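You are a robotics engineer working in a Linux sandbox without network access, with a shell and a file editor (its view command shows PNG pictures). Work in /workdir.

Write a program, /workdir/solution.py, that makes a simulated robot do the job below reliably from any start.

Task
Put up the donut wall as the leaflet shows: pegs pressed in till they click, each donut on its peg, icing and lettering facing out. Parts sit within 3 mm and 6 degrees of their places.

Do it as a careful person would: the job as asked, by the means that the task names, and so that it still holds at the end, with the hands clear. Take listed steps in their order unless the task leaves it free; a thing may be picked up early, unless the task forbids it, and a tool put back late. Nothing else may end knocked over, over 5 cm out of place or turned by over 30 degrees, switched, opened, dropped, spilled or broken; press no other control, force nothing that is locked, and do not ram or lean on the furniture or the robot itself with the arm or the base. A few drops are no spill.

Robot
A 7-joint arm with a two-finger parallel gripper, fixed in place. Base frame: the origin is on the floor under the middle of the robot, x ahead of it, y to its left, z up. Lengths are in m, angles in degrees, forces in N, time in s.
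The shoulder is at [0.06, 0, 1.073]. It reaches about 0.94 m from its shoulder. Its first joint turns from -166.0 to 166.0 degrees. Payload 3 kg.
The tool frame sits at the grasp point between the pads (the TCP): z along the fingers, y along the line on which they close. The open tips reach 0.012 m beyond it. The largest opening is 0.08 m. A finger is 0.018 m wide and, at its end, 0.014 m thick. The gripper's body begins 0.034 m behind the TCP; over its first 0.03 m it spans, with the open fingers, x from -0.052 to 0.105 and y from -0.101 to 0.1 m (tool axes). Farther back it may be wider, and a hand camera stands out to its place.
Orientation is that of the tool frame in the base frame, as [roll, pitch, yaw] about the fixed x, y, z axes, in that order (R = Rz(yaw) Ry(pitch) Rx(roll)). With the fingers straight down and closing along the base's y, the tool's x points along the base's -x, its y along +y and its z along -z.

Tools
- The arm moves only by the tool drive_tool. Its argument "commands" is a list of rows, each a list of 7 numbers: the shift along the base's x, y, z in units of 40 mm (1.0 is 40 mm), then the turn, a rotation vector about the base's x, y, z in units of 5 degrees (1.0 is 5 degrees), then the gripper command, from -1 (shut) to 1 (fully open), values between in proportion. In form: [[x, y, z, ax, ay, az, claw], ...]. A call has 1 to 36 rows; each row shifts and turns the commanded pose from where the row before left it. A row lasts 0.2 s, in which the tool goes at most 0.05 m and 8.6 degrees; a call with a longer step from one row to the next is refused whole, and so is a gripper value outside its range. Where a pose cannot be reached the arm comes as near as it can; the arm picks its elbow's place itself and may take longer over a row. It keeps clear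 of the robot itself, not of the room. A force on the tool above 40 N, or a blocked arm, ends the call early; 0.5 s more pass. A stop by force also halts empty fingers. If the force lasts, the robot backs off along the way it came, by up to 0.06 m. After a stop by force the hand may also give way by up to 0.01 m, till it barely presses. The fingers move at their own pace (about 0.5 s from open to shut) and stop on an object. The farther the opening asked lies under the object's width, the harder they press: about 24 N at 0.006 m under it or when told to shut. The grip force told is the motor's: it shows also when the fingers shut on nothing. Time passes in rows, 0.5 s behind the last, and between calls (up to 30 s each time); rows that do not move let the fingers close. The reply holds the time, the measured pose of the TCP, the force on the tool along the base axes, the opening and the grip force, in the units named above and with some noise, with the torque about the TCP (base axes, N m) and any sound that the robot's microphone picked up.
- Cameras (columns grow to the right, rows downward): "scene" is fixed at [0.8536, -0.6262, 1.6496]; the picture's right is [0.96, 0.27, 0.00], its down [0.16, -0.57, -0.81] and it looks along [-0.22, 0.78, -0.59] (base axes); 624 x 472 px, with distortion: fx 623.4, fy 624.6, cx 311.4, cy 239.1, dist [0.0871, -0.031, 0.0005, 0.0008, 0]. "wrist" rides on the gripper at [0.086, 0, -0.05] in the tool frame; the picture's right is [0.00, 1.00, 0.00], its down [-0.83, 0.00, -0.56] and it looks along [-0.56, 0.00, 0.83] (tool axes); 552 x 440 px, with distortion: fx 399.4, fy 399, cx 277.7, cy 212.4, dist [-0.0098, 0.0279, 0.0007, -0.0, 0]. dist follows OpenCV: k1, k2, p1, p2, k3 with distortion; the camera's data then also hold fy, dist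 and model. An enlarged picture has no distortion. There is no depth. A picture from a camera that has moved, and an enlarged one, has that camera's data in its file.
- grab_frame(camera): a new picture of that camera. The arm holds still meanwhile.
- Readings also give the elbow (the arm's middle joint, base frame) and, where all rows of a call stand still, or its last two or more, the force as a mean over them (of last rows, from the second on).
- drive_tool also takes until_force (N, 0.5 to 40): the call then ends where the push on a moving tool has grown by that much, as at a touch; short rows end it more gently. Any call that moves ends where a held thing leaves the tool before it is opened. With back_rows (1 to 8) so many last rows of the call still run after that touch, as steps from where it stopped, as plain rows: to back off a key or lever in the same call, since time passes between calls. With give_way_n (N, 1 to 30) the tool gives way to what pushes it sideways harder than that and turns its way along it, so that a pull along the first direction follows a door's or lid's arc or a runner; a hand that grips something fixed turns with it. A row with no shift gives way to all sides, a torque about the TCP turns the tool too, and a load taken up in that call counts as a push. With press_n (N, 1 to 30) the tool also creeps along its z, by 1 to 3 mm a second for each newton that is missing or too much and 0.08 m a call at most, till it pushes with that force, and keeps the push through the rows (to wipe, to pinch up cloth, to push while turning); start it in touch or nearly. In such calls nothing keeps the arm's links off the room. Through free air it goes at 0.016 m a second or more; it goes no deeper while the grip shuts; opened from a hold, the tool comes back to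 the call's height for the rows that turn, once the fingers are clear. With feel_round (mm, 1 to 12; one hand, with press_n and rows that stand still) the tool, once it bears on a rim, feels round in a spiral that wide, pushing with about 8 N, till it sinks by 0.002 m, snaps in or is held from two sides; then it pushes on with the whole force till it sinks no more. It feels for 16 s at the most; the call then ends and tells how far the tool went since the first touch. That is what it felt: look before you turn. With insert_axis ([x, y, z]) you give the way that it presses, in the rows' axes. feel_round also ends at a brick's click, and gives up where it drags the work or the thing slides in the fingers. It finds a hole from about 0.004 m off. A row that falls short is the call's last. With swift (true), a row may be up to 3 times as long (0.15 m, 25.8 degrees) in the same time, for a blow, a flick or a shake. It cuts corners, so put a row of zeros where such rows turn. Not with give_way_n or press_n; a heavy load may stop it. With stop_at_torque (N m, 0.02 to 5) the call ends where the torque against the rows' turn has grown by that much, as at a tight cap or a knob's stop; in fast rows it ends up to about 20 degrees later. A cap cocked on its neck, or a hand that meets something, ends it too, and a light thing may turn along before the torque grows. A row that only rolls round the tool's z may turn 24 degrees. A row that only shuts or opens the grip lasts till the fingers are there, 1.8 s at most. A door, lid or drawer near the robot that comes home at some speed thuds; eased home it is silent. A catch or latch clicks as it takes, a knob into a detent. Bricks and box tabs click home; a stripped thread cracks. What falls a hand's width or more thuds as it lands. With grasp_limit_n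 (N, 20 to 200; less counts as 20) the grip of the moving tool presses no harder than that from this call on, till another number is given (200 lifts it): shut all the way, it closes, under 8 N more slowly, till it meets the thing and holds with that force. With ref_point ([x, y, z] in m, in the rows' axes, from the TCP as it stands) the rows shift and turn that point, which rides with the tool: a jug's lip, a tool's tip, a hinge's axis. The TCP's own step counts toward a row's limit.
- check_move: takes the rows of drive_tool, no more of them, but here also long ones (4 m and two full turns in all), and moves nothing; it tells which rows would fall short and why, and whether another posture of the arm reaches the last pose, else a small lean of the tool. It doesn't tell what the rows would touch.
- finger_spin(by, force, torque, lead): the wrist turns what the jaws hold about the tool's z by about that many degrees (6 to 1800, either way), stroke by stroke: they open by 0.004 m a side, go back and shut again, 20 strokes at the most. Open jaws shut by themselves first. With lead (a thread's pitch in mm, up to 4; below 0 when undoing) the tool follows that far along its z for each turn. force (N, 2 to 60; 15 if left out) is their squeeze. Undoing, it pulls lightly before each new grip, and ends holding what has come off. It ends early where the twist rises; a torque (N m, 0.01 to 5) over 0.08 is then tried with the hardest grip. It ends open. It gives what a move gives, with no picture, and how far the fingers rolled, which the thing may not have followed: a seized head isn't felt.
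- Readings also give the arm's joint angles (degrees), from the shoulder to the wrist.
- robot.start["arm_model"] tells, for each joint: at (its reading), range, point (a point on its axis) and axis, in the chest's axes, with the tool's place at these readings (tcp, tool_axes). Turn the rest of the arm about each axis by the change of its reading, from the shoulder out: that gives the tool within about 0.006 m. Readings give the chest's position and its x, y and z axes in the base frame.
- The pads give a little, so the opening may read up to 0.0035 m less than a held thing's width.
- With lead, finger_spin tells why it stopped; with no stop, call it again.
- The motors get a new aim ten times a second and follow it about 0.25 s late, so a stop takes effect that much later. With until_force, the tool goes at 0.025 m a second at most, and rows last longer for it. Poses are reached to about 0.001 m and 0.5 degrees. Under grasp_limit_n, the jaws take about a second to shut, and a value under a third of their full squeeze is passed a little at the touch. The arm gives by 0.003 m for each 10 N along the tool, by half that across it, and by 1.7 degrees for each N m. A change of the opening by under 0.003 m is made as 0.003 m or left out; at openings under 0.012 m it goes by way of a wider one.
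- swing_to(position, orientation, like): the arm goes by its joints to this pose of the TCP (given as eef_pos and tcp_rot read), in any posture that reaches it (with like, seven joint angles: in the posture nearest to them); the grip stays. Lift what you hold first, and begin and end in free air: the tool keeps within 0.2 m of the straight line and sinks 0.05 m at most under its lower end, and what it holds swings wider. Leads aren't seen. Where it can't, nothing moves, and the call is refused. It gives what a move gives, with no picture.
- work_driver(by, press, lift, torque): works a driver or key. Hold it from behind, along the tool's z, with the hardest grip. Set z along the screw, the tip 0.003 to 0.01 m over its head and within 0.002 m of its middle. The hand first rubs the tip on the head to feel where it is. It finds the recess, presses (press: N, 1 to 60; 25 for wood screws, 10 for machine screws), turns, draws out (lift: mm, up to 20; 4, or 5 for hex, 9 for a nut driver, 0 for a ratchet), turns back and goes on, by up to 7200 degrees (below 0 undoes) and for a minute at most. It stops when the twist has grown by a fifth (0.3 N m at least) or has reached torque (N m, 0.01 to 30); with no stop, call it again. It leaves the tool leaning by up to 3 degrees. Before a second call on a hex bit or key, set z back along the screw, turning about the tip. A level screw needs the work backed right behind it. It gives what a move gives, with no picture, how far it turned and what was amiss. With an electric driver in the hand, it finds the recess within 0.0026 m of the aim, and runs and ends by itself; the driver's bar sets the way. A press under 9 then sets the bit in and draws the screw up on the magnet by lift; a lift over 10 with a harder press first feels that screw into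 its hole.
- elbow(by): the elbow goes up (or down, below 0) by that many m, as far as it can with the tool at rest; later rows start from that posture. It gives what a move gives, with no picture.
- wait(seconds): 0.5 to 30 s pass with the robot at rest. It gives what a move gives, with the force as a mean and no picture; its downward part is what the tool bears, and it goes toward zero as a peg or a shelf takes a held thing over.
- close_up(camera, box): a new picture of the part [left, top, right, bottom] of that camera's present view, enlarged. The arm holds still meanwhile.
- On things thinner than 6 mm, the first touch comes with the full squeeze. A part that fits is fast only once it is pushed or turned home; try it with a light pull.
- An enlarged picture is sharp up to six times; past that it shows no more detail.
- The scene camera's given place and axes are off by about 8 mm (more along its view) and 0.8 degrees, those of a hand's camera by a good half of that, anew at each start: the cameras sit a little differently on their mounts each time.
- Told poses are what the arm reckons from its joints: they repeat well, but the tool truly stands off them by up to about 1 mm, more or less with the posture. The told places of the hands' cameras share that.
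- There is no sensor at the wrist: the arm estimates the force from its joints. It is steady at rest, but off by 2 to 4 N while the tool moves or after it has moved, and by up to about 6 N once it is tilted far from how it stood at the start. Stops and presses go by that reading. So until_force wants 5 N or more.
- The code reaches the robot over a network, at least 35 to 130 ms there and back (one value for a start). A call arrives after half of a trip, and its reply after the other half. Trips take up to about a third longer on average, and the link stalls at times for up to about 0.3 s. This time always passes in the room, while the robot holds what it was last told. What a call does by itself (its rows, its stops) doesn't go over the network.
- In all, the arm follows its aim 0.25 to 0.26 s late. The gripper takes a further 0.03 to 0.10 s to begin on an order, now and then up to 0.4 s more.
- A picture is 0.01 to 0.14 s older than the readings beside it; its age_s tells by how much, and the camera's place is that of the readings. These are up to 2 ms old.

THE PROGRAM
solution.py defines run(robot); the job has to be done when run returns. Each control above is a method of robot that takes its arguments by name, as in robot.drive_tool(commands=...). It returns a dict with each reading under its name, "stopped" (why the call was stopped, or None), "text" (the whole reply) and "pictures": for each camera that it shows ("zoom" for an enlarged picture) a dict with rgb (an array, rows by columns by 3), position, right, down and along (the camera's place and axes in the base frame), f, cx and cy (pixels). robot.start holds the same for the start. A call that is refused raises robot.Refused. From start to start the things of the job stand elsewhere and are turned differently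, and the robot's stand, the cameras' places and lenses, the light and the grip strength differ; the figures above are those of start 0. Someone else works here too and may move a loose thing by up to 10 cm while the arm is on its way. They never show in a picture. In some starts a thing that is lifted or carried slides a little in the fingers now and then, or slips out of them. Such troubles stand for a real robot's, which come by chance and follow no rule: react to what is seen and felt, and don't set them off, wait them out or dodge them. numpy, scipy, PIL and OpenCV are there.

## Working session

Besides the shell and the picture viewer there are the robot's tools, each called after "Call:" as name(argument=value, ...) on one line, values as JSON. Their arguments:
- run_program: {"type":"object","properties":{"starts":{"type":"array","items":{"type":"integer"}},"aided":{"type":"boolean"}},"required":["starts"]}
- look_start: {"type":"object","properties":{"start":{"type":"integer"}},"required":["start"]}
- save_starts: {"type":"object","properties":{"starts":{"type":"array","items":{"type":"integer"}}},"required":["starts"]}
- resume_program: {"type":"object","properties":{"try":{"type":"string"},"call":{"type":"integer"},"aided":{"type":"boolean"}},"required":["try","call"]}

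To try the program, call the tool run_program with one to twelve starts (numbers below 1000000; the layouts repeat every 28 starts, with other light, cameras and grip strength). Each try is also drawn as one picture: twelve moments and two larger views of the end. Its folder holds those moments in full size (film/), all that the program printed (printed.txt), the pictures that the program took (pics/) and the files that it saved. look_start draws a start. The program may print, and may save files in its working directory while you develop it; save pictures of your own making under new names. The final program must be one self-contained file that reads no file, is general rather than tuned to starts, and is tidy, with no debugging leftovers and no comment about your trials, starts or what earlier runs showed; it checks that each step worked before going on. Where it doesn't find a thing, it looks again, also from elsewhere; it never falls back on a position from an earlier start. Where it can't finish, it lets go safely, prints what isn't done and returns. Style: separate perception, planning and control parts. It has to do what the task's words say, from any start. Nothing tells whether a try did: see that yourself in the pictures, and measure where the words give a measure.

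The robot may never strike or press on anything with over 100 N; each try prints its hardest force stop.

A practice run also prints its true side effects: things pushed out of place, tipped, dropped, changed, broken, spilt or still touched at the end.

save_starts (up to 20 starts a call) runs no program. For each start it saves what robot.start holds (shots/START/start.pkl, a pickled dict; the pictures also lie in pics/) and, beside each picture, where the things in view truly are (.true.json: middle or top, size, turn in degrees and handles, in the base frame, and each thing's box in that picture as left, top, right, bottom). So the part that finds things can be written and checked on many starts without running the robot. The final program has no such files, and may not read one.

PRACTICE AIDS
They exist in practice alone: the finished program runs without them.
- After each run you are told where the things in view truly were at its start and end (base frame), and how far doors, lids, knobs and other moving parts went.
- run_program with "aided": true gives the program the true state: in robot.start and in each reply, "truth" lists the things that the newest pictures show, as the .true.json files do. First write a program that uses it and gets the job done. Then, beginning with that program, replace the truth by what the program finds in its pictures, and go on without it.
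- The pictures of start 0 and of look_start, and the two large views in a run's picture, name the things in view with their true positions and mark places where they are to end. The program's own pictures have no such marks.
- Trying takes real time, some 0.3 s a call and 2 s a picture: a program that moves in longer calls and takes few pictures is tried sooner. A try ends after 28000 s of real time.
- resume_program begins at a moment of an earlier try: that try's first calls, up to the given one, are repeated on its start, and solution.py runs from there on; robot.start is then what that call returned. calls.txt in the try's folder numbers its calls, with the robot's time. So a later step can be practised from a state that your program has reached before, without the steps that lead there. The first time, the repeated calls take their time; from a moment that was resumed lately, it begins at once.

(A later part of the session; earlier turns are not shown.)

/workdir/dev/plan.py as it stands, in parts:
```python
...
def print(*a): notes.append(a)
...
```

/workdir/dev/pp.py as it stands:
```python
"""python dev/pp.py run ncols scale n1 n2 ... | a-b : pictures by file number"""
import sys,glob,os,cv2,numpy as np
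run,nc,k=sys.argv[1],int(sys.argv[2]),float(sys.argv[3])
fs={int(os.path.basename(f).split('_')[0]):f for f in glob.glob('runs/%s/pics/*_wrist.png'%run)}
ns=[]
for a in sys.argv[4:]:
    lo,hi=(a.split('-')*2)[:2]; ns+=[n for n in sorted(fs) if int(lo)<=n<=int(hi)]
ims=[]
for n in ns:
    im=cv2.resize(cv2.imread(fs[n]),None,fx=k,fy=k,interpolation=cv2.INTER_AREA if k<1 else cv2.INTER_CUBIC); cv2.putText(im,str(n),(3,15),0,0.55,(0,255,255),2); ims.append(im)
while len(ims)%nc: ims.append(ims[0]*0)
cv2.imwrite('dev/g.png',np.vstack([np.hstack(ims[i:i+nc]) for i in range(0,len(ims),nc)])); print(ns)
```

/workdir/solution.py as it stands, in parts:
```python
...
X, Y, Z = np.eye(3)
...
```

Call:
run_program(starts=[232,233,234,235,236,237,238,239,240,241,242,243])

```text
start 232: the program ran to its end; ended at 829 s after 570 calls; force stops 0; side effects: none; picture: runs/068_start232/film.png
truly, at the start (base frame, m): peg board middle [0.614, 0.56, 0.856], turned -22.0 degrees; donut sign middle [0.705, 0.424, 0.761], turned 39.0 degrees; pink ring donut middle [0.436, 0.22, 0.75], turned -118.0 degrees; brown ring donut middle [0.41, 0.115, 0.75], turned 63.0 degrees; white ring donut middle [0.395, -0.126, 0.755], turned 30.0 degrees; white ring donut middle [0.505, 0.011, 0.75], turned -165.0 degrees; pink ring donut middle [0.654, -0.277, 0.757], turned -165.0 degrees; brown ring donut middle [0.601, -0.063, 0.75], turned 111.0 degrees; donut peg middle [0.419, 0.432, 0.773], turned -119.0 degrees; donut peg middle [0.461, 0.409, 0.773], turned -119.0 degrees; donut peg middle [0.503, 0.386, 0.773], turned -119.0 degrees; donut peg middle [0.396, 0.39, 0.773], turned -119.0 degrees; donut peg middle [0.438, 0.367, 0.773], turned -119.0 degrees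; donut peg middle [0.48, 0.344, 0.773], turned -119.0 degrees; peg holder middle [0.449, 0.388, 0.748], turned -119.0 degrees; marble foot middle [0.625, 0.135, 0.756], turned -90.0 degrees
truly, at the end (base frame, m): peg board middle [0.62, 0.135, 0.856], turned -90.0 degrees; donut sign middle [0.619, 0.134, 0.969], turned -90.0 degrees; pink ring donut middle [0.597, 0.22, 0.903], turned -95.0 degrees; brown ring donut middle [0.596, 0.135, 0.903], turned 83.0 degrees; white ring donut middle [0.596, 0.05, 0.903], turned -87.0 degrees; white ring donut middle [0.597, 0.22, 0.828], turned -92.0 degrees; pink ring donut middle [0.598, 0.136, 0.827], turned -98.0 degrees; brown ring donut middle [0.597, 0.05, 0.828], turned -83.0 degrees; donut peg middle [0.598, 0.22, 0.83], turned 90.0 degrees; donut peg middle [0.597, 0.22, 0.905], turned 90.0 degrees; donut peg middle [0.598, 0.05, 0.83], turned -90.0 degrees; donut peg middle [0.597, 0.135, 0.905], turned -161.0 degrees; donut peg middle [0.598, 0.135, 0.83], turned 92.0 degrees; donut peg middle [0.597, 0.05, 0.905], turned -83.0 degrees; marble foot middle [0.625, 0.135, 0.756], turned -90.0 degrees; peg holder middle [0.448, 0.387, 0.748], turned -119.0 degrees
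press peg: it slipped out of the fingers
press peg: the peg had to be set down anew first
The donut wall is up.

start 233: the simulator could not run this start; take another

start 234: the program ran to its end; ended at 750 s after 498 calls; force stops 0; side effects: none; picture: runs/068_start234/film.png
truly, at the start (base frame, m): peg board middle [0.107, 0.672, 0.856], turned 48.0 degrees; pink ring donut middle [0.376, 0.262, 0.75], turned 157.0 degrees; brown ring donut middle [0.568, 0.278, 0.757], turned 48.0 degrees; white ring donut middle [0.702, 0.147, 0.756], turned 25.0 degrees; white ring donut middle [0.529, 0.149, 0.757], turned 63.0 degrees; pink ring donut middle [0.636, 0.314, 0.757], turned -120.0 degrees; brown ring donut middle [0.57, 0.003, 0.75], turned 28.0 degrees; donut peg middle [0.115, 0.563, 0.773], turned -58.0 degrees; donut peg middle [0.155, 0.588, 0.773], turned -58.0 degrees; donut peg middle [0.196, 0.614, 0.773], turned -58.0 degrees; donut peg middle [0.14, 0.522, 0.773], turned -58.0 degrees; donut peg middle [0.181, 0.548, 0.773], turned -58.0 degrees; donut peg middle [0.221, 0.574, 0.773], turned -58.0 degrees; peg holder middle [0.168, 0.568, 0.748], turned -58.0 degrees; board holder middle [0.107, 0.672, 0.757], turned -42.0 degrees
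truly, at the end (base frame, m): peg board middle [0.414, 0.463, 0.856], turned -45.0 degrees; donut sign middle [0.414, 0.463, 0.969], turned -45.0 degrees; pink ring donut middle [0.339, 0.508, 0.903], turned -45.0 degrees; brown ring donut middle [0.459, 0.388, 0.828], turned 131.0 degrees; white ring donut middle [0.339, 0.508, 0.828], turned -44.0 degrees; white ring donut middle [0.458, 0.387, 0.903], turned -36.0 degrees; pink ring donut middle [0.399, 0.448, 0.828], turned 138.0 degrees; brown ring donut middle [0.398, 0.447, 0.903], turned 133.0 degrees; donut peg middle [0.338, 0.507, 0.906], turned -45.0 degrees; donut peg middle [0.458, 0.387, 0.906], turned -46.0 degrees; donut peg middle [0.398, 0.447, 0.906], turned 135.0 degrees; donut peg middle [0.338, 0.507, 0.831], turned -124.0 degrees; donut peg middle [0.398, 0.447, 0.831], turned -46.0 degrees; donut peg middle [0.458, 0.387, 0.831], turned 135.0 degrees; marble foot middle [0.417, 0.467, 0.756], turned -45.0 degrees; peg holder middle [0.168, 0.567, 0.748], turned -57.0 degrees
hang donut: the fingers met something
The donut wall is up.

start 235: the program ran to its end; ended at 1063 s after 643 calls; force stops 0; side effects: none; picture: runs/068_start235/film.png
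truly, at the start (base frame, m): peg board middle [0.332, 0.78, 0.856], turned 56.0 degrees; donut sign middle [0.219, 0.792, 0.761], turned 52.0 degrees; pink ring donut middle [0.435, 0.442, 0.75], turned -131.0 degrees; brown ring donut middle [0.825, 0.234, 0.757], turned -35.0 degrees; white ring donut middle [0.801, 0.326, 0.755], turned 164.0 degrees; white ring donut middle [0.673, 0.277, 0.754], turned 140.0 degrees; pink ring donut middle [0.76, 0.071, 0.757], turned 161.0 degrees; brown ring donut middle [0.478, 0.281, 0.75], turned -15.0 degrees; donut peg middle [0.352, 0.611, 0.773], turned -24.0 degrees; donut peg middle [0.371, 0.655, 0.773], turned -24.0 degrees; donut peg middle [0.391, 0.698, 0.773], turned -24.0 degrees; donut peg middle [0.396, 0.591, 0.773], turned -24.0 degrees; donut peg middle [0.415, 0.635, 0.773], turned -24.0 degrees; donut peg middle [0.434, 0.679, 0.773], turned -24.0 degrees
truly, at the end (base frame, m): peg board middle [0.59, 0.5, 0.856], turned -45.0 degrees; donut sign middle [0.59, 0.5, 0.969], turned -44.0 degrees; pink ring donut middle [0.514, 0.544, 0.903], turned 136.0 degrees; brown ring donut middle [0.634, 0.424, 0.828], turned 136.0 degrees; white ring donut middle [0.515, 0.544, 0.828], turned 134.0 degrees; white ring donut middle [0.635, 0.424, 0.903], turned 132.0 degrees; pink ring donut middle [0.575, 0.484, 0.828], turned -45.0 degrees; brown ring donut middle [0.574, 0.484, 0.903], turned 135.0 degrees; donut peg middle [0.514, 0.544, 0.83], turned 135.0 degrees; donut peg middle [0.574, 0.484, 0.906], turned 135.0 degrees; donut peg middle [0.635, 0.424, 0.906], turned -98.0 degrees; donut peg middle [0.635, 0.424, 0.831], turned 134.0 degrees; donut peg middle [0.514, 0.543, 0.906], turned 134.0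 degrees; donut peg middle [0.574, 0.484, 0.831], turned 51.0 degrees; marble foot middle [0.594, 0.502, 0.756], turned -45.0 degrees; peg holder middle [0.394, 0.647, 0.748], turned -24.0 degrees
press peg: it slipped out of the fingers
press peg: the peg did not click in
press peg: it slipped out of the fingers
hang donut: the donut had to be laid out first
The donut wall is up.

start 236: the program ran to its end; ended at 756 s after 535 calls; force stops 0; side effects: none; picture: runs/068_start236/film.png
truly, at the start (base frame, m): peg board middle [0.045, 0.64, 0.856], turned 63.0 degrees; donut sign middle [0.358, 0.708, 0.761], turned 112.0 degrees; pink ring donut middle [0.494, 0.098, 0.756], turned -144.0 degrees; brown ring donut middle [0.556, 0.237, 0.757], turned -49.0 degrees; white ring donut middle [0.564, 0.332, 0.754], turned 54.0 degrees; white ring donut middle [0.423, 0.211, 0.754], turned 71.0 degrees; pink ring donut middle [0.719, 0.194, 0.756], turned 42.0 degrees; brown ring donut middle [0.655, 0.29, 0.757], turned -156.0 degrees; donut peg middle [0.112, 0.446, 0.773], turned -26.0 degrees; donut peg middle [0.132, 0.489, 0.773], turned -26.0 degrees; donut peg middle [0.153, 0.533, 0.773], turned -26.0 degrees; donut peg middle [0.155, 0.425, 0.773], turned -26.0 degrees; donut peg middle [0.176, 0.468, 0.773], turned -26.0 degrees; donut peg middle [0.197, 0.512, 0.773], turned -26.0 degrees; board holder middle [0.045, 0.64, 0.757], turned -27.0 degrees; peg holder middle [0.154, 0.479, 0.748], turned -26.0 degrees
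truly, at the end (base frame, m): peg board middle [0.415, 0.463, 0.856], turned -45.0 degrees; donut sign middle [0.415, 0.463, 0.969], turned -45.0 degrees; pink ring donut middle [0.398, 0.447, 0.828], turned -50.0 degrees; brown ring donut middle [0.398, 0.447, 0.903], turned 136.0 degrees; white ring donut middle [0.338, 0.507, 0.828], turned 134.0 degrees; white ring donut middle [0.458, 0.387, 0.903], turned 136.0 degrees; pink ring donut middle [0.338, 0.507, 0.903], turned -46.0 degrees; brown ring donut middle [0.459, 0.388, 0.828], turned -47.0 degrees; donut peg middle [0.398, 0.447, 0.906], turned 135.0 degrees; donut peg middle [0.458, 0.387, 0.905], turned 134.0 degrees; donut peg middle [0.338, 0.507, 0.906], turned -87.0 degrees; donut peg middle [0.458, 0.387, 0.831], turned 134.0 degrees; donut peg middle [0.398, 0.447, 0.831], turned 136.0 degrees; donut peg middle [0.338, 0.507, 0.831], turned 34.0 degrees; marble foot middle [0.417, 0.467, 0.756], turned -45.0 degrees; peg holder middle [0.152, 0.479, 0.748], turned -27.0 degrees
The donut wall is up.

start 237: the program ran to its end; ended at 725 s after 494 calls; force stops 0; side effects: none; picture: runs/068_start237/film.png
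truly, at the start (base frame, m): peg board middle [0.326, 0.787, 0.856], turned 57.0 degrees; donut sign middle [0.494, 0.614, 0.761], turned 48.0 degrees; pink ring donut middle [0.48, 0.41, 0.75], turned -111.0 degrees; brown ring donut middle [0.777, 0.351, 0.75], turned -47.0 degrees; white ring donut middle [0.772, 0.036, 0.757], turned -117.0 degrees; white ring donut middle [0.544, 0.339, 0.75], turned 152.0 degrees; pink ring donut middle [0.609, 0.242, 0.75], turned 107.0 degrees; brown ring donut middle [0.766, 0.213, 0.757], turned -159.0 degrees; donut peg middle [0.32, 0.453, 0.773], turned -14.0 degrees; donut peg middle [0.332, 0.5, 0.773], turned -14.0 degrees; donut peg middle [0.343, 0.546, 0.773], turned -14.0 degrees; donut peg middle [0.366, 0.441, 0.773], turned -14.0 degrees; donut peg middle [0.378, 0.488, 0.773], turned -14.0 degrees; donut peg middle [0.39, 0.534, 0.773], turned -14.0 degrees; peg holder middle [0.355, 0.494, 0.748], turned -14.0 degrees
truly, at the end (base frame, m): peg board middle [0.625, 0.464, 0.856], turned -45.0 degrees; donut sign middle [0.625, 0.463, 0.969], turned -45.0 degrees; pink ring donut middle [0.549, 0.508, 0.903], turned -61.0 degrees; brown ring donut middle [0.669, 0.388, 0.828], turned 137.0 degrees; white ring donut middle [0.549, 0.509, 0.828], turned -47.0 degrees; white ring donut middle [0.669, 0.387, 0.903], turned -45.0 degrees; pink ring donut middle [0.609, 0.448, 0.828], turned -43.0 degrees; brown ring donut middle [0.609, 0.448, 0.903], turned 135.0 degrees; donut peg middle [0.609, 0.448, 0.905], turned 135.0 degrees; donut peg middle [0.549, 0.508, 0.905], turned 135.0 degrees; donut peg middle [0.549, 0.508, 0.83], turned 141.0 degrees; donut peg middle [0.669, 0.388, 0.83], turned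 132.0 degrees; donut peg middle [0.609, 0.448, 0.83], turned 136.0 degrees; donut peg middle [0.669, 0.387, 0.905], turned -156.0 degrees; marble foot middle [0.629, 0.467, 0.756], turned -45.0 degrees; peg holder middle [0.353, 0.495, 0.748], turned -14.0 degrees
The donut wall is up.

start 238: the program ran to its end; ended at 1028 s after 658 calls; force stops 0; side effects: none; picture: runs/068_start238/film.png
truly, at the start (base frame, m): peg board middle [0.098, 0.735, 0.856], turned 32.0 degrees; donut sign middle [0.6, 0.714, 0.761], turned 159.0 degrees; pink ring donut middle [0.521, 0.312, 0.75], turned -51.0 degrees; brown ring donut middle [0.406, 0.345, 0.75], turned 59.0 degrees; white ring donut middle [0.772, 0.214, 0.75], turned 70.0 degrees; white ring donut middle [0.453, 0.215, 0.754], turned 130.0 degrees; pink ring donut middle [0.664, 0.419, 0.755], turned -90.0 degrees; brown ring donut middle [0.689, 0.138, 0.75], turned -131.0 degrees; donut peg middle [0.162, 0.668, 0.773], turned -52.0 degrees; donut peg middle [0.2, 0.697, 0.773], turned -52.0 degrees; donut peg middle [0.238, 0.727, 0.773], turned -52.0 degrees; donut peg middle [0.191, 0.63, 0.773], turned -52.0 degrees; donut peg middle [0.229, 0.659, 0.773], turned -52.0 degrees; donut peg middle [0.267, 0.689, 0.773], turned -52.0 degrees
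truly, at the end (base frame, m): peg board middle [0.485, 0.534, 0.856], turned -45.0 degrees; donut sign middle [0.485, 0.534, 0.969], turned -45.0 degrees; pink ring donut middle [0.409, 0.577, 0.903], turned -49.0 degrees; brown ring donut middle [0.469, 0.518, 0.903], turned 132.0 degrees; white ring donut middle [0.409, 0.578, 0.827], turned 135.0 degrees; white ring donut middle [0.529, 0.457, 0.902], turned -47.0 degrees; pink ring donut middle [0.469, 0.518, 0.828], turned 135.0 degrees; brown ring donut middle [0.529, 0.457, 0.828], turned -44.0 degrees; donut peg middle [0.469, 0.518, 0.905], turned 135.0 degrees; donut peg middle [0.409, 0.578, 0.906], turned 136.0 degrees; donut peg middle [0.409, 0.578, 0.83], turned 135.0 degrees; donut peg middle [0.529, 0.458, 0.905], turned -37.0 degrees; donut peg middle [0.469, 0.518, 0.831], turned -47.0 degrees; donut peg middle [0.529, 0.457, 0.83], turned 137.0 degrees; marble foot middle [0.488, 0.537, 0.756], turned -45.0 degrees; peg holder middle [0.213, 0.678, 0.748], turned -53.0 degrees
ready sign: it slipped out of the fingers
ready sign: the sign is not where it was
press peg: it slipped out of the fingers
hang donut: the donut had to be laid out first
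The donut wall is up.

start 239: the program ran to its end; ended at 879 s after 610 calls; force stops 1, the hardest at 40 N; side effects: none; picture: runs/068_start239/film.png
truly, at the start (base frame, m): peg board middle [0.18, 0.762, 0.856], turned 27.0 degrees; donut sign middle [0.038, 0.79, 0.761], turned 38.0 degrees; pink ring donut middle [0.466, 0.376, 0.75], turned 45.0 degrees; brown ring donut middle [0.587, 0.344, 0.756], turned -130.0 degrees; white ring donut middle [0.596, 0.162, 0.757], turned 123.0 degrees; white ring donut middle [0.692, 0.347, 0.757], turned -13.0 degrees; pink ring donut middle [0.629, 0.081, 0.75], turned 125.0 degrees; brown ring donut middle [0.711, 0.194, 0.756], turned 167.0 degrees; donut peg middle [0.206, 0.618, 0.773], turned -34.0 degrees; donut peg middle [0.233, 0.658, 0.773], turned -34.0 degrees; donut peg middle [0.259, 0.698, 0.773], turned -34.0 degrees; donut peg middle [0.246, 0.591, 0.773], turned -34.0 degrees; donut peg middle [0.272, 0.631, 0.773], turned -34.0 degrees; donut peg middle [0.299, 0.671, 0.773], turned -34.0 degrees; slate platter middle [0.646, 0.265, 0.743], turned -48.0 degrees; marble foot middle [0.488, 0.537, 0.756], turned -45.0 degrees
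truly, at the end (base frame, m): peg board middle [0.484, 0.535, 0.856], turned -45.0 degrees; donut sign middle [0.484, 0.535, 0.969], turned -45.0 degrees; pink ring donut middle [0.408, 0.579, 0.903], turned -42.0 degrees; brown ring donut middle [0.468, 0.519, 0.902], turned 137.0 degrees; white ring donut middle [0.528, 0.458, 0.903], turned -44.0 degrees; white ring donut middle [0.408, 0.579, 0.828], turned 135.0 degrees; pink ring donut middle [0.469, 0.52, 0.828], turned -49.0 degrees; brown ring donut middle [0.528, 0.459, 0.827], turned -45.0 degrees; donut peg middle [0.468, 0.519, 0.905], turned 135.0 degrees; donut peg middle [0.408, 0.579, 0.905], turned 135.0 degrees; donut peg middle [0.528, 0.459, 0.906], turned 135.0 degrees; donut peg middle [0.528, 0.459, 0.83], turned 137.0 degrees; donut peg middle [0.468, 0.519, 0.831], turned 136.0 degrees; donut peg middle [0.408, 0.579, 0.83], turned 48.0 degrees; marble foot middle [0.488, 0.537, 0.756], turned -45.0 degrees; peg holder middle [0.253, 0.645, 0.748], turned -33.0 degrees
put up board: the board did not go into the slot
The donut wall is up.

start 240: the program ran to its end; ended at 730 s after 514 calls; force stops 0; side effects: none; picture: runs/068_start240/film.png
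truly, at the start (base frame, m): peg board middle [0.206, 0.624, 0.856], turned 43.0 degrees; donut sign middle [0.301, 0.288, 0.761], turned -57.0 degrees; pink ring donut middle [0.701, 0.143, 0.756], turned -38.0 degrees; brown ring donut middle [0.534, 0.085, 0.757], turned 17.0 degrees; white ring donut middle [0.381, 0.155, 0.75], turned 29.0 degrees; white ring donut middle [0.752, 0.061, 0.755], turned 15.0 degrees; pink ring donut middle [0.609, -0.114, 0.755], turned 158.0 degrees; brown ring donut middle [0.453, 0.012, 0.755], turned -71.0 degrees; donut peg middle [0.27, 0.448, 0.773], turned -41.0 degrees; donut peg middle [0.301, 0.485, 0.773], turned -41.0 degrees; donut peg middle [0.333, 0.521, 0.773], turned -41.0 degrees; donut peg middle [0.306, 0.417, 0.773], turned -41.0 degrees; donut peg middle [0.338, 0.453, 0.773], turned -41.0 degrees; donut peg middle [0.369, 0.49, 0.773], turned -41.0 degrees; marble foot middle [0.488, 0.325, 0.756], turned -45.0 degrees; peg holder middle [0.319, 0.469, 0.748], turned -41.0 degrees
truly, at the end (base frame, m): peg board middle [0.485, 0.321, 0.856], turned -45.0 degrees; donut sign middle [0.484, 0.321, 0.969], turned -45.0 degrees; pink ring donut middle [0.468, 0.305, 0.828], turned 135.0 degrees; brown ring donut middle [0.529, 0.245, 0.828], turned 136.0 degrees; white ring donut middle [0.528, 0.245, 0.903], turned -41.0 degrees; white ring donut middle [0.409, 0.365, 0.828], turned -44.0 degrees; pink ring donut middle [0.408, 0.365, 0.903], turned 146.0 degrees; brown ring donut middle [0.467, 0.306, 0.902], turned -58.0 degrees; donut peg middle [0.469, 0.305, 0.83], turned 135.0 degrees; donut peg middle [0.408, 0.364, 0.905], turned 135.0 degrees; donut peg middle [0.409, 0.366, 0.831],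 turned 134.0 degrees; donut peg middle [0.529, 0.245, 0.831], turned 135.0 degrees; donut peg middle [0.528, 0.245, 0.905], turned 22.0 degrees; donut peg middle [0.467, 0.306, 0.905], turned 131.0 degrees; marble foot middle [0.488, 0.325, 0.756], turned -45.0 degrees; peg holder middle [0.32, 0.468, 0.748], turned -40.0 degrees
press peg: it slipped out of the fingers
The donut wall is up.

start 241: the simulator could not run this start; take another

start 242: the program ran to its end; ended at 819 s after 564 calls; force stops 0; side effects: none; picture: runs/068_start242/film.png
truly, at the start (base frame, m): peg board middle [0.177, 0.671, 0.856], turned 26.0 degrees; donut sign middle [0.514, 0.336, 0.761], turned -41.0 degrees; pink ring donut middle [0.485, 0.235, 0.75], turned 17.0 degrees; brown ring donut middle [0.62, 0.046, 0.752], turned -148.0 degrees; white ring donut middle [0.73, 0.212, 0.757], turned -34.0 degrees; white ring donut middle [0.839, 0.258, 0.755], turned 19.0 degrees; pink ring donut middle [0.408, 0.419, 0.75], turned 29.0 degrees; brown ring donut middle [0.713, 0.114, 0.757], turned 146.0 degrees; donut peg middle [0.221, 0.458, 0.773], turned -30.0 degrees; donut peg middle [0.245, 0.5, 0.773], turned -30.0 degrees; donut peg middle [0.268, 0.542, 0.773], turned -30.0 degrees; donut peg middle [0.263, 0.434, 0.773], turned -30.0 degrees; donut peg middle [0.286, 0.476, 0.773], turned -30.0 degrees; donut peg middle [0.31, 0.518, 0.773], turned -30.0 degrees; peg holder middle [0.266, 0.488, 0.748], turned -30.0 degrees
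truly, at the end (base frame, m): peg board middle [0.521, 0.498, 0.856], turned -45.0 degrees; donut sign middle [0.52, 0.498, 0.969], turned -45.0 degrees; pink ring donut middle [0.444, 0.542, 0.903], turned 134.0 degrees; brown ring donut middle [0.504, 0.482, 0.903], turned -53.0 degrees; white ring donut middle [0.564, 0.421, 0.903], turned 129.0 degrees; white ring donut middle [0.444, 0.542, 0.828], turned 131.0 degrees; pink ring donut middle [0.505, 0.483, 0.828], turned 133.0 degrees; brown ring donut middle [0.564, 0.422, 0.828], turned -43.0 degrees; donut peg middle [0.504, 0.482, 0.905], turned 134.0 degrees; donut peg middle [0.564, 0.422, 0.905], turned -44.0 degrees; donut peg middle [0.444, 0.542, 0.905], turned -123.0 degrees; donut peg middle [0.565, 0.422, 0.83], turned 134.0 degrees; donut peg middle [0.504, 0.482, 0.83], turned 136.0 degrees; donut peg middle [0.445, 0.542, 0.831], turned -49.0 degrees; marble foot middle [0.523, 0.502, 0.756], turned -45.0 degrees; peg holder middle [0.264, 0.487, 0.748], turned -30.0 degrees
put up board: the board did not go into the slot
press peg: it slipped out of the fingers
The donut wall is up.

start 243: the program ran to its end; ended at 860 s after 604 calls; force stops 0; side effects: none; picture: runs/068_start243/film.png
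truly, at the start (base frame, m): peg board middle [0.209, 0.712, 0.856], turned 29.0 degrees; donut sign middle [0.625, 0.647, 0.761], turned 150.0 degrees; pink ring donut middle [0.5, 0.322, 0.75], turned -86.0 degrees; brown ring donut middle [0.71, 0.002, 0.75], turned 19.0 degrees; white ring donut middle [0.631, 0.128, 0.757], turned 113.0 degrees; white ring donut middle [0.484, 0.212, 0.75], turned 112.0 degrees; pink ring donut middle [0.364, 0.388, 0.75], turned 149.0 degrees; brown ring donut middle [0.757, 0.08, 0.75], turned 116.0 degrees; donut peg middle [0.242, 0.554, 0.773], turned -59.0 degrees; donut peg middle [0.283, 0.579, 0.773], turned -59.0 degrees; donut peg middle [0.324, 0.604, 0.773], turned -59.0 degrees; donut peg middle [0.267, 0.513, 0.773], turned -59.0 degrees; donut peg middle [0.308, 0.538, 0.773], turned -59.0 degrees; donut peg middle [0.349, 0.563, 0.773], turned -59.0 degrees; peg holder middle [0.295, 0.558, 0.748], turned -59.0 degrees; marble foot middle [0.559, 0.467, 0.756], turned -45.0 degrees
truly, at the end (base frame, m): peg board middle [0.555, 0.464, 0.856], turned -45.0 degrees; donut sign middle [0.556, 0.464, 0.969], turned -45.0 degrees; pink ring donut middle [0.54, 0.449, 0.828], turned 143.0 degrees; brown ring donut middle [0.539, 0.448, 0.903], turned -44.0 degrees; white ring donut middle [0.479, 0.508, 0.828], turned -42.0 degrees; white ring donut middle [0.599, 0.387, 0.903], turned -45.0 degrees; pink ring donut middle [0.479, 0.508, 0.903], turned 138.0 degrees; brown ring donut middle [0.599, 0.388, 0.828], turned 115.0 degrees; donut peg middle [0.479, 0.508, 0.906], turned -160.0 degrees; donut peg middle [0.599, 0.388, 0.905], turned -45.0 degrees; donut peg middle [0.539, 0.448, 0.905], turned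 135.0 degrees; donut peg middle [0.479, 0.508, 0.83], turned -147.0 degrees; donut peg middle [0.539, 0.448, 0.83], turned 136.0 degrees; donut peg middle [0.599, 0.388, 0.83], turned 139.0 degrees; marble foot middle [0.559, 0.467, 0.756], turned -45.0 degrees; peg holder middle [0.297, 0.559, 0.748], turned -58.0 degrees
move donut: the arm did not get to where it was sent
The donut wall is up.
```

```bash
cd /workdir && cmp solution.py runs/068_start232/solution.py && cp solution.py dev/final_068.py && rm -rf src_068 && cp -r src src_068 && cat > dev/ends068.py <<'EOF'
import numpy as np
R = {
232: (-90,(.625,.135),(.62,.135,.856),(.619,.134,.969),[('p',.597,.22,.903),('b',.596,.135,.903),('w',.596,.05,.903),('w',.597,.22,.828),('p',.598,.136,.827),('b',.597,.05,.828)],[(.598,.22,.83),(.597,.22,.905),(.598,.05,.83),(.597,.135,.905),(.598,.135,.83),(.597,.05,.905)]),
234: (-45,(.417,.467),(.414,.463,.856),(.414,.463,.969),[('p',.339,.508,.903),('b',.459,.388,.828),('w',.339,.508,.828),('w',.458,.387,.903),('p',.399,.448,.828),('b',.398,.447,.903)],[(.338,.507,.906),(.458,.387,.906),(.398,.447,.906),(.338,.507,.831),(.398,.447,.831),(.458,.387,.831)]),
235: (-45,(.594,.502),(.59,.5,.856),(.59,.5,.969),[('p',.514,.544,.903),('b',.634,.424,.828),('w',.515,.544,.828),('w',.635,.424,.903),('p',.575,.484,.828),('b',.574,.484,.903)],[(.514,.544,.83),(.574,.484,.906),(.635,.424,.906),(.635,.424,.831),(.514,.543,.906),(.574,.484,.831)]),
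236: (-45,(.417,.467),(.415,.463,.856),(.415,.463,.969),[('p',.398,.447,.828),('b',.398,.447,.903),('w',.338,.507,.828),('w',.458,.387,.903),('p',.338,.507,.903),('b',.459,.388,.828)],[(.398,.447,.906),(.458,.387,.905),(.338,.507,.906),(.458,.387,.831),(.398,.447,.831),(.338,.507,.831)]),
237: (-45,(.629,.467),(.625,.464,.856),(.625,.463,.969),[('p',.549,.508,.903),('b',.669,.388,.828),('w',.549,.509,.828),('w',.669,.387,.903),('p',.609,.448,.828),('b',.609,.448,.903)],[(.609,.448,.905),(.549,.508,.905),(.549,.508,.83),(.669,.388,.83),(.609,.448,.83),(.669,.387,.905)]),
238: (-45,(.488,.537),(.485,.534,.856),(.485,.534,.969),[('p',.409,.577,.903),('b',.469,.518,.903),('w',.409,.578,.827),('w',.529,.457,.902),('p',.469,.518,.828),('b',.529,.457,.828)],[(.469,.518,.905),(.409,.578,.906),(.409,.578,.83),(.529,.458,.905),(.469,.518,.831),(.529,.457,.83)]),
239: (-45,(.488,.537),(.484,.535,.856),(.484,.535,.969),[('p',.408,.579,.903),('b',.468,.519,.902),('w',.528,.458,.903),('w',.408,.579,.828),('p',.469,.52,.828),('b',.528,.459,.827)],[(.468,.519,.905),(.408,.579,.905),(.528,.459,.906),(.528,.459,.83),(.468,.519,.831),(.408,.579,.83)]),
240: (-45,(.488,.325),(.485,.321,.856),(.484,.321,.969),[('p',.468,.305,.828),('b',.529,.245,.828),('w',.528,.245,.903),('w',.409,.365,.828),('p',.408,.365,.903),('b',.467,.306,.902)],[(.469,.305,.83),(.408,.364,.905),(.409,.366,.831),(.529,.245,.831),(.528,.245,.905),(.467,.306,.905)]),
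242: (-45,(.523,.502),(.521,.498,.856),(.52,.498,.969),[('p',.444,.542,.903),('b',.504,.482,.903),('w',.564,.421,.903),('w',.444,.542,.828),('p',.505,.483,.828),('b',.564,.422,.828)],[(.504,.482,.905),(.564,.422,.905),(.444,.542,.905),(.565,.422,.83),(.504,.482,.83),(.445,.542,.831)]),
243: (-45,(.559,.467),(.555,.464,.856),(.556,.464,.969),[('p',.54,.449,.828),('b',.539,.448,.903),('w',.479,.508,.828),('w',.599,.387,.903),('p',.479,.508,.903),('b',.599,.388,.828)],[(.479,.508,.906),(.599,.388,.905),(.539,.448,.905),(.479,.508,.83),(.539,.448,.83),(.599,.388,.83)]),
}
for s,(yaw,foot,board,sign,donuts,pegs) in R.items():
    a=np.radians(yaw+90); X=np.array([np.cos(a),np.sin(a)]); Y=np.array([-X[1],X[0]])
    loc=lambda p:np.array([(np.array(p[:2])-board[:2])@X,(np.array(p[:2])-board[:2])@Y,p[2]])
    pe=[];de=[];order=''
    for z in (.9055,.8305):
        for y in (.085,0,-.085):
            w=np.array([-.0228,y,z]); pe.append(min(np.linalg.norm(loc(p)-w) for p in pegs))
            w=w-(0,0,.0027); c,e=min(((d[0],np.linalg.norm(loc(d[1:])-w)) for d in donuts),key=lambda t:t[1]); de.append(e); order+=c
    print(s,order,'peg max %.1f  donut max %.1f mm'%(max(pe)*1e3,max(de)*1e3),'sign',((loc(sign)-(0,0,.969))*1e3).round(1),'foot in board frame',(loc((*foot,0))*1e3).round(1)[:2])
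EOF
python dev/ends068.py
python - <<'EOF'
import glob,cv2,numpy as np
ims=[]
for d in sorted(glob.glob('/workdir/runs/068_start*')):
    fs=sorted(glob.glob(d+'/pics/*_wrist.png'),key=lambda f:int(f.split('/')[-1].split('_')[0]))
    if len(fs)<10: continue
    im=cv2.resize(cv2.imread(fs[-1])[::-1,::-1],None,fx=0.7,fy=0.7,interpolation=cv2.INTER_AREA).copy(); cv2.putText(im,d[-3:],(3,15),0,0.55,(0,255,255),2); ims.append(im)
while len(ims)%4: ims.append(ims[0]*0)
cv2.imwrite('/workdir/dev/g.png',np.vstack([np.hstack(ims[i:i+4]) for i in range(0,len(ims),4)]))
EOF
```

```text
232 pbwwpb peg max 0.9  donut max 1.5 mm sign [-1. -1.  0.] foot in board frame [5. 0.]
234 pbwwpb peg max 0.5  donut max 1.6 mm sign [0. 0. 0.] foot in board frame [4.9 0.7]
235 pbwwpb peg max 1.2  donut max 1.2 mm sign [0. 0. 0.] foot in board frame [ 4.2 -1.4]
236 pbwwpb peg max 1.1  donut max 1.2 mm sign [0. 0. 0.] foot in board frame [4.2 1.4]
237 pbwwpb peg max 0.9  donut max 1.1 mm sign [-0.7 -0.7  0. ] foot in board frame [ 4.9 -0.7]
238 pbwwpb peg max 0.9  donut max 1.1 mm sign [0. 0. 0.] foot in board frame [4.2 0. ]
239 pbwwpb peg max 0.5  donut max 1.6 mm sign [0. 0. 0.] foot in board frame [ 4.2 -1.4]
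240 pbwwpb peg max 2.2  donut max 2.3 mm sign [-0.7  0.7  0. ] foot in board frame [4.9 0.7]
242 pbwwpb peg max 1.1  donut max 1.3 mm sign [-0.7  0.7  0. ] foot in board frame [4.2 1.4]
243 pbwwpb peg max 0.5  donut max 1.6 mm sign [ 0.7 -0.7  0. ] foot in board frame [ 4.9 -0.7]
```

View /workdir/dev/g.png

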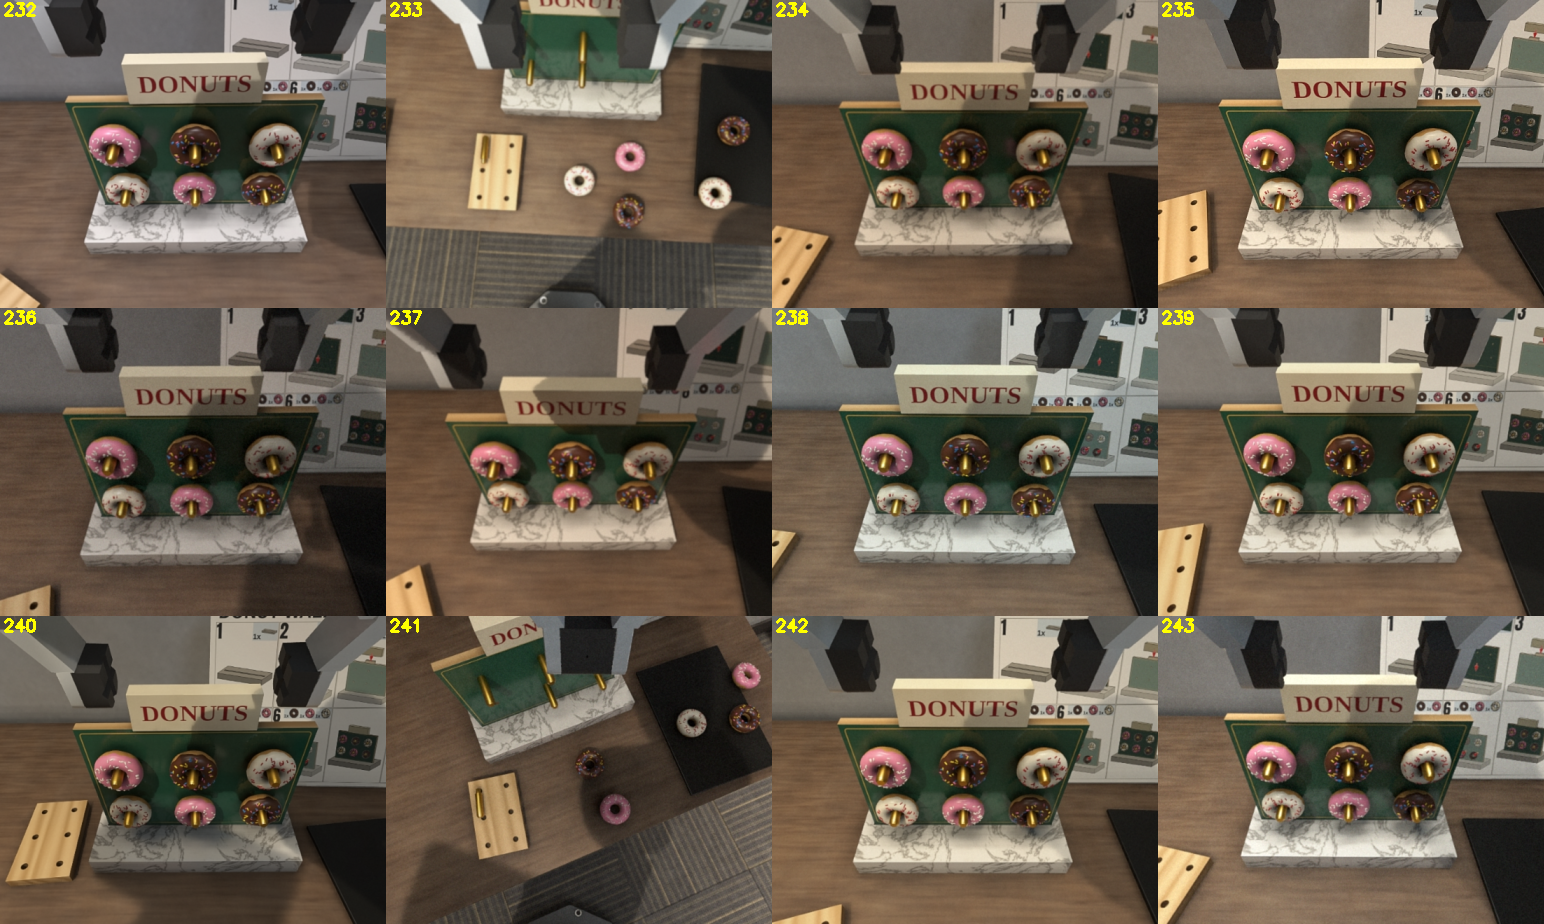

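```bash
cd /workdir && for s in 233 241; do echo == $s; ls -la --time-style=full-iso runs/068_start$s | head; cat runs/068_start$s/printed.txt; wc -l runs/068_start$s/calls.txt; tail -40 runs/068_start$s/calls.txt | awk '{printf "%s:%s:%s ", $1,$2,substr($4,1,2)}'; echo; ls -la --time-style=full-iso runs/068_start$s/pics | grep png | tail -14 | awk '{print $7,$9}'; done; for d in runs/068_start*; do echo $d $(stat -c %y $d/pics/000_wrist.png | cut -c12-19) $(ls -t $d/pics/*.png | head -1 | xargs stat -c %y | cut -c12-19); done
```

```text
== 233
total 180
drwxr-xr-x   4 agent agent   4096 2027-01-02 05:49:16.826082353 +0000 .
drwxr-xr-x 226 agent agent  12288 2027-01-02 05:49:17.134082368 +0000 ..
drwxr-xr-x   2 agent agent  20480 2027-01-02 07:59:06.404228195 +0000 .link
drwxr-xr-x   2 agent agent   4096 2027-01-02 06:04:02.454640914 +0000 pics
-rw-r--r--   1 agent agent     80 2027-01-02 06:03:12.313124717 +0000 printed.txt
-rw-r--r--   1 agent agent 137703 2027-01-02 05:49:16.431541828 +0000 solution.py
put up board: the board is not where it was
press peg: the peg did not click in

00:00:00.000000000 199_wrist.png
00:00:00.000000000 212_wrist.png
00:00:00.000000000 224_wrist.png
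00:00:00.000000000 236_wrist.png
00:00:00.000000000 247_wrist.png
00:00:00.000000000 260_wrist.png
00:00:00.000000000 273_wrist.png
00:00:00.000000000 288_wrist.png
00:00:00.000000000 312_wrist.png
00:00:00.000000000 314_wrist.png
00:00:00.000000000 316_wrist.png
00:00:00.000000000 322_wrist.png
00:00:00.000000000 326_wrist.png
00:00:00.000000000 328_wrist.png
== 241
total 176
drwxr-xr-x   4 agent agent   4096 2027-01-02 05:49:17.522082387 +0000 .
drwxr-xr-x 226 agent agent  12288 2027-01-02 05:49:17.134082368 +0000 ..
drwxr-xr-x   2 agent agent  16384 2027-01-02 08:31:02.139353558 +0000 .link
drwxr-xr-x   2 agent agent   4096 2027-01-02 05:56:58.236703160 +0000 pics
-rw-r--r--   1 agent agent     82 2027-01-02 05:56:32.102103162 +0000 printed.txt
-rw-r--r--   1 agent agent 137703 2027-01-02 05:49:17.143189969 +0000 solution.py
press peg: it slipped out of the fingers
press peg: it slipped out of the fingers

00:00:00.000000000 171_wrist.png
00:00:00.000000000 182_wrist.png
00:00:00.000000000 194_wrist.png
00:00:00.000000000 196_wrist.png
00:00:00.000000000 208_wrist.png
00:00:00.000000000 221_wrist.png
00:00:00.000000000 232_wrist.png
00:00:00.000000000 244_wrist.png
00:00:00.000000000 255_wrist.png
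00:00:00.000000000 258_wrist.png
00:00:00.000000000 260_wrist.png
00:00:00.000000000 263_wrist.png
00:00:00.000000000 266_wrist.png
00:00:00.000000000 270_wrist.png
runs/068_start232 00:00:00 00:00:00
runs/068_start233 00:00:00 00:00:00
runs/068_start234 00:00:00 00:00:00
runs/068_start235 00:00:00 00:00:00
runs/068_start236 00:00:00 00:00:00
runs/068_start237 00:00:00 00:00:00
runs/068_start238 00:00:00 00:00:00
runs/068_start239 00:00:00 00:00:00
runs/068_start240 00:00:00 00:00:00
runs/068_start241 00:00:00 00:00:00
runs/068_start242 00:00:00 00:00:00
runs/068_start243 00:00:00 00:00:00wc: runs/068_start233/calls.txt: No such file or directory
tail: cannot open 'runs/068_start233/calls.txt' for reading: No such file or directory
wc: runs/068_start241/calls.txt: No such file or directory
tail: cannot open 'runs/068_start241/calls.txt' for reading: No such file or directory
```

```bash
cd /workdir && python dev/pp.py 068_start233 4 0.6 247 260 273 288 312 314 316 322 326 328 && cp dev/g.png dev/g1.png && python dev/pp.py 068_start241 4 0.6 232 244 255 258 260 263 266 270 && python -c "
import cv2,numpy as np
cv2.imwrite('dev/g.png',np.vstack([cv2.imread('dev/g1.png'),cv2.imread('dev/g.png')]))"; grep -n "while " solution.py; ps aux --sort=-%cpu | head -5
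```

```text
[247, 260, 273, 288, 312, 314, 316, 322, 326, 328]
[232, 244, 255, 258, 260, 263, 266, 270]
913:            while better := np.argmax(likeness(step + around)):
1348:            while kept[-1] < len(path) - 1:
2431:        while self.short_of(colour) and (picture := next(surveys, None)):
2643:        while tries > 0:
USER       PID %CPU %MEM    VSZ   RSS TTY      STAT START   TIME COMMAND
root         1  0.4  0.3  67592 15192 ?        S<Ll Jan01   6:50 /process_api --firecracker-init --addr 0.0.0.0:2024 --max-ws-buffer-size 32768 --block-local-connections --log-vsock-port 5002 --control-vsock-port 5001 --listen-vsock-port 2024 --tcp-readiness-only --auth-required
root     18738  0.1  0.0      0     0 ?        I    13:19   0:00 [kdamond.0]
root        15  0.0  0.0      0     0 ?        I    Jan01   0:14 [rcu_preempt]
```

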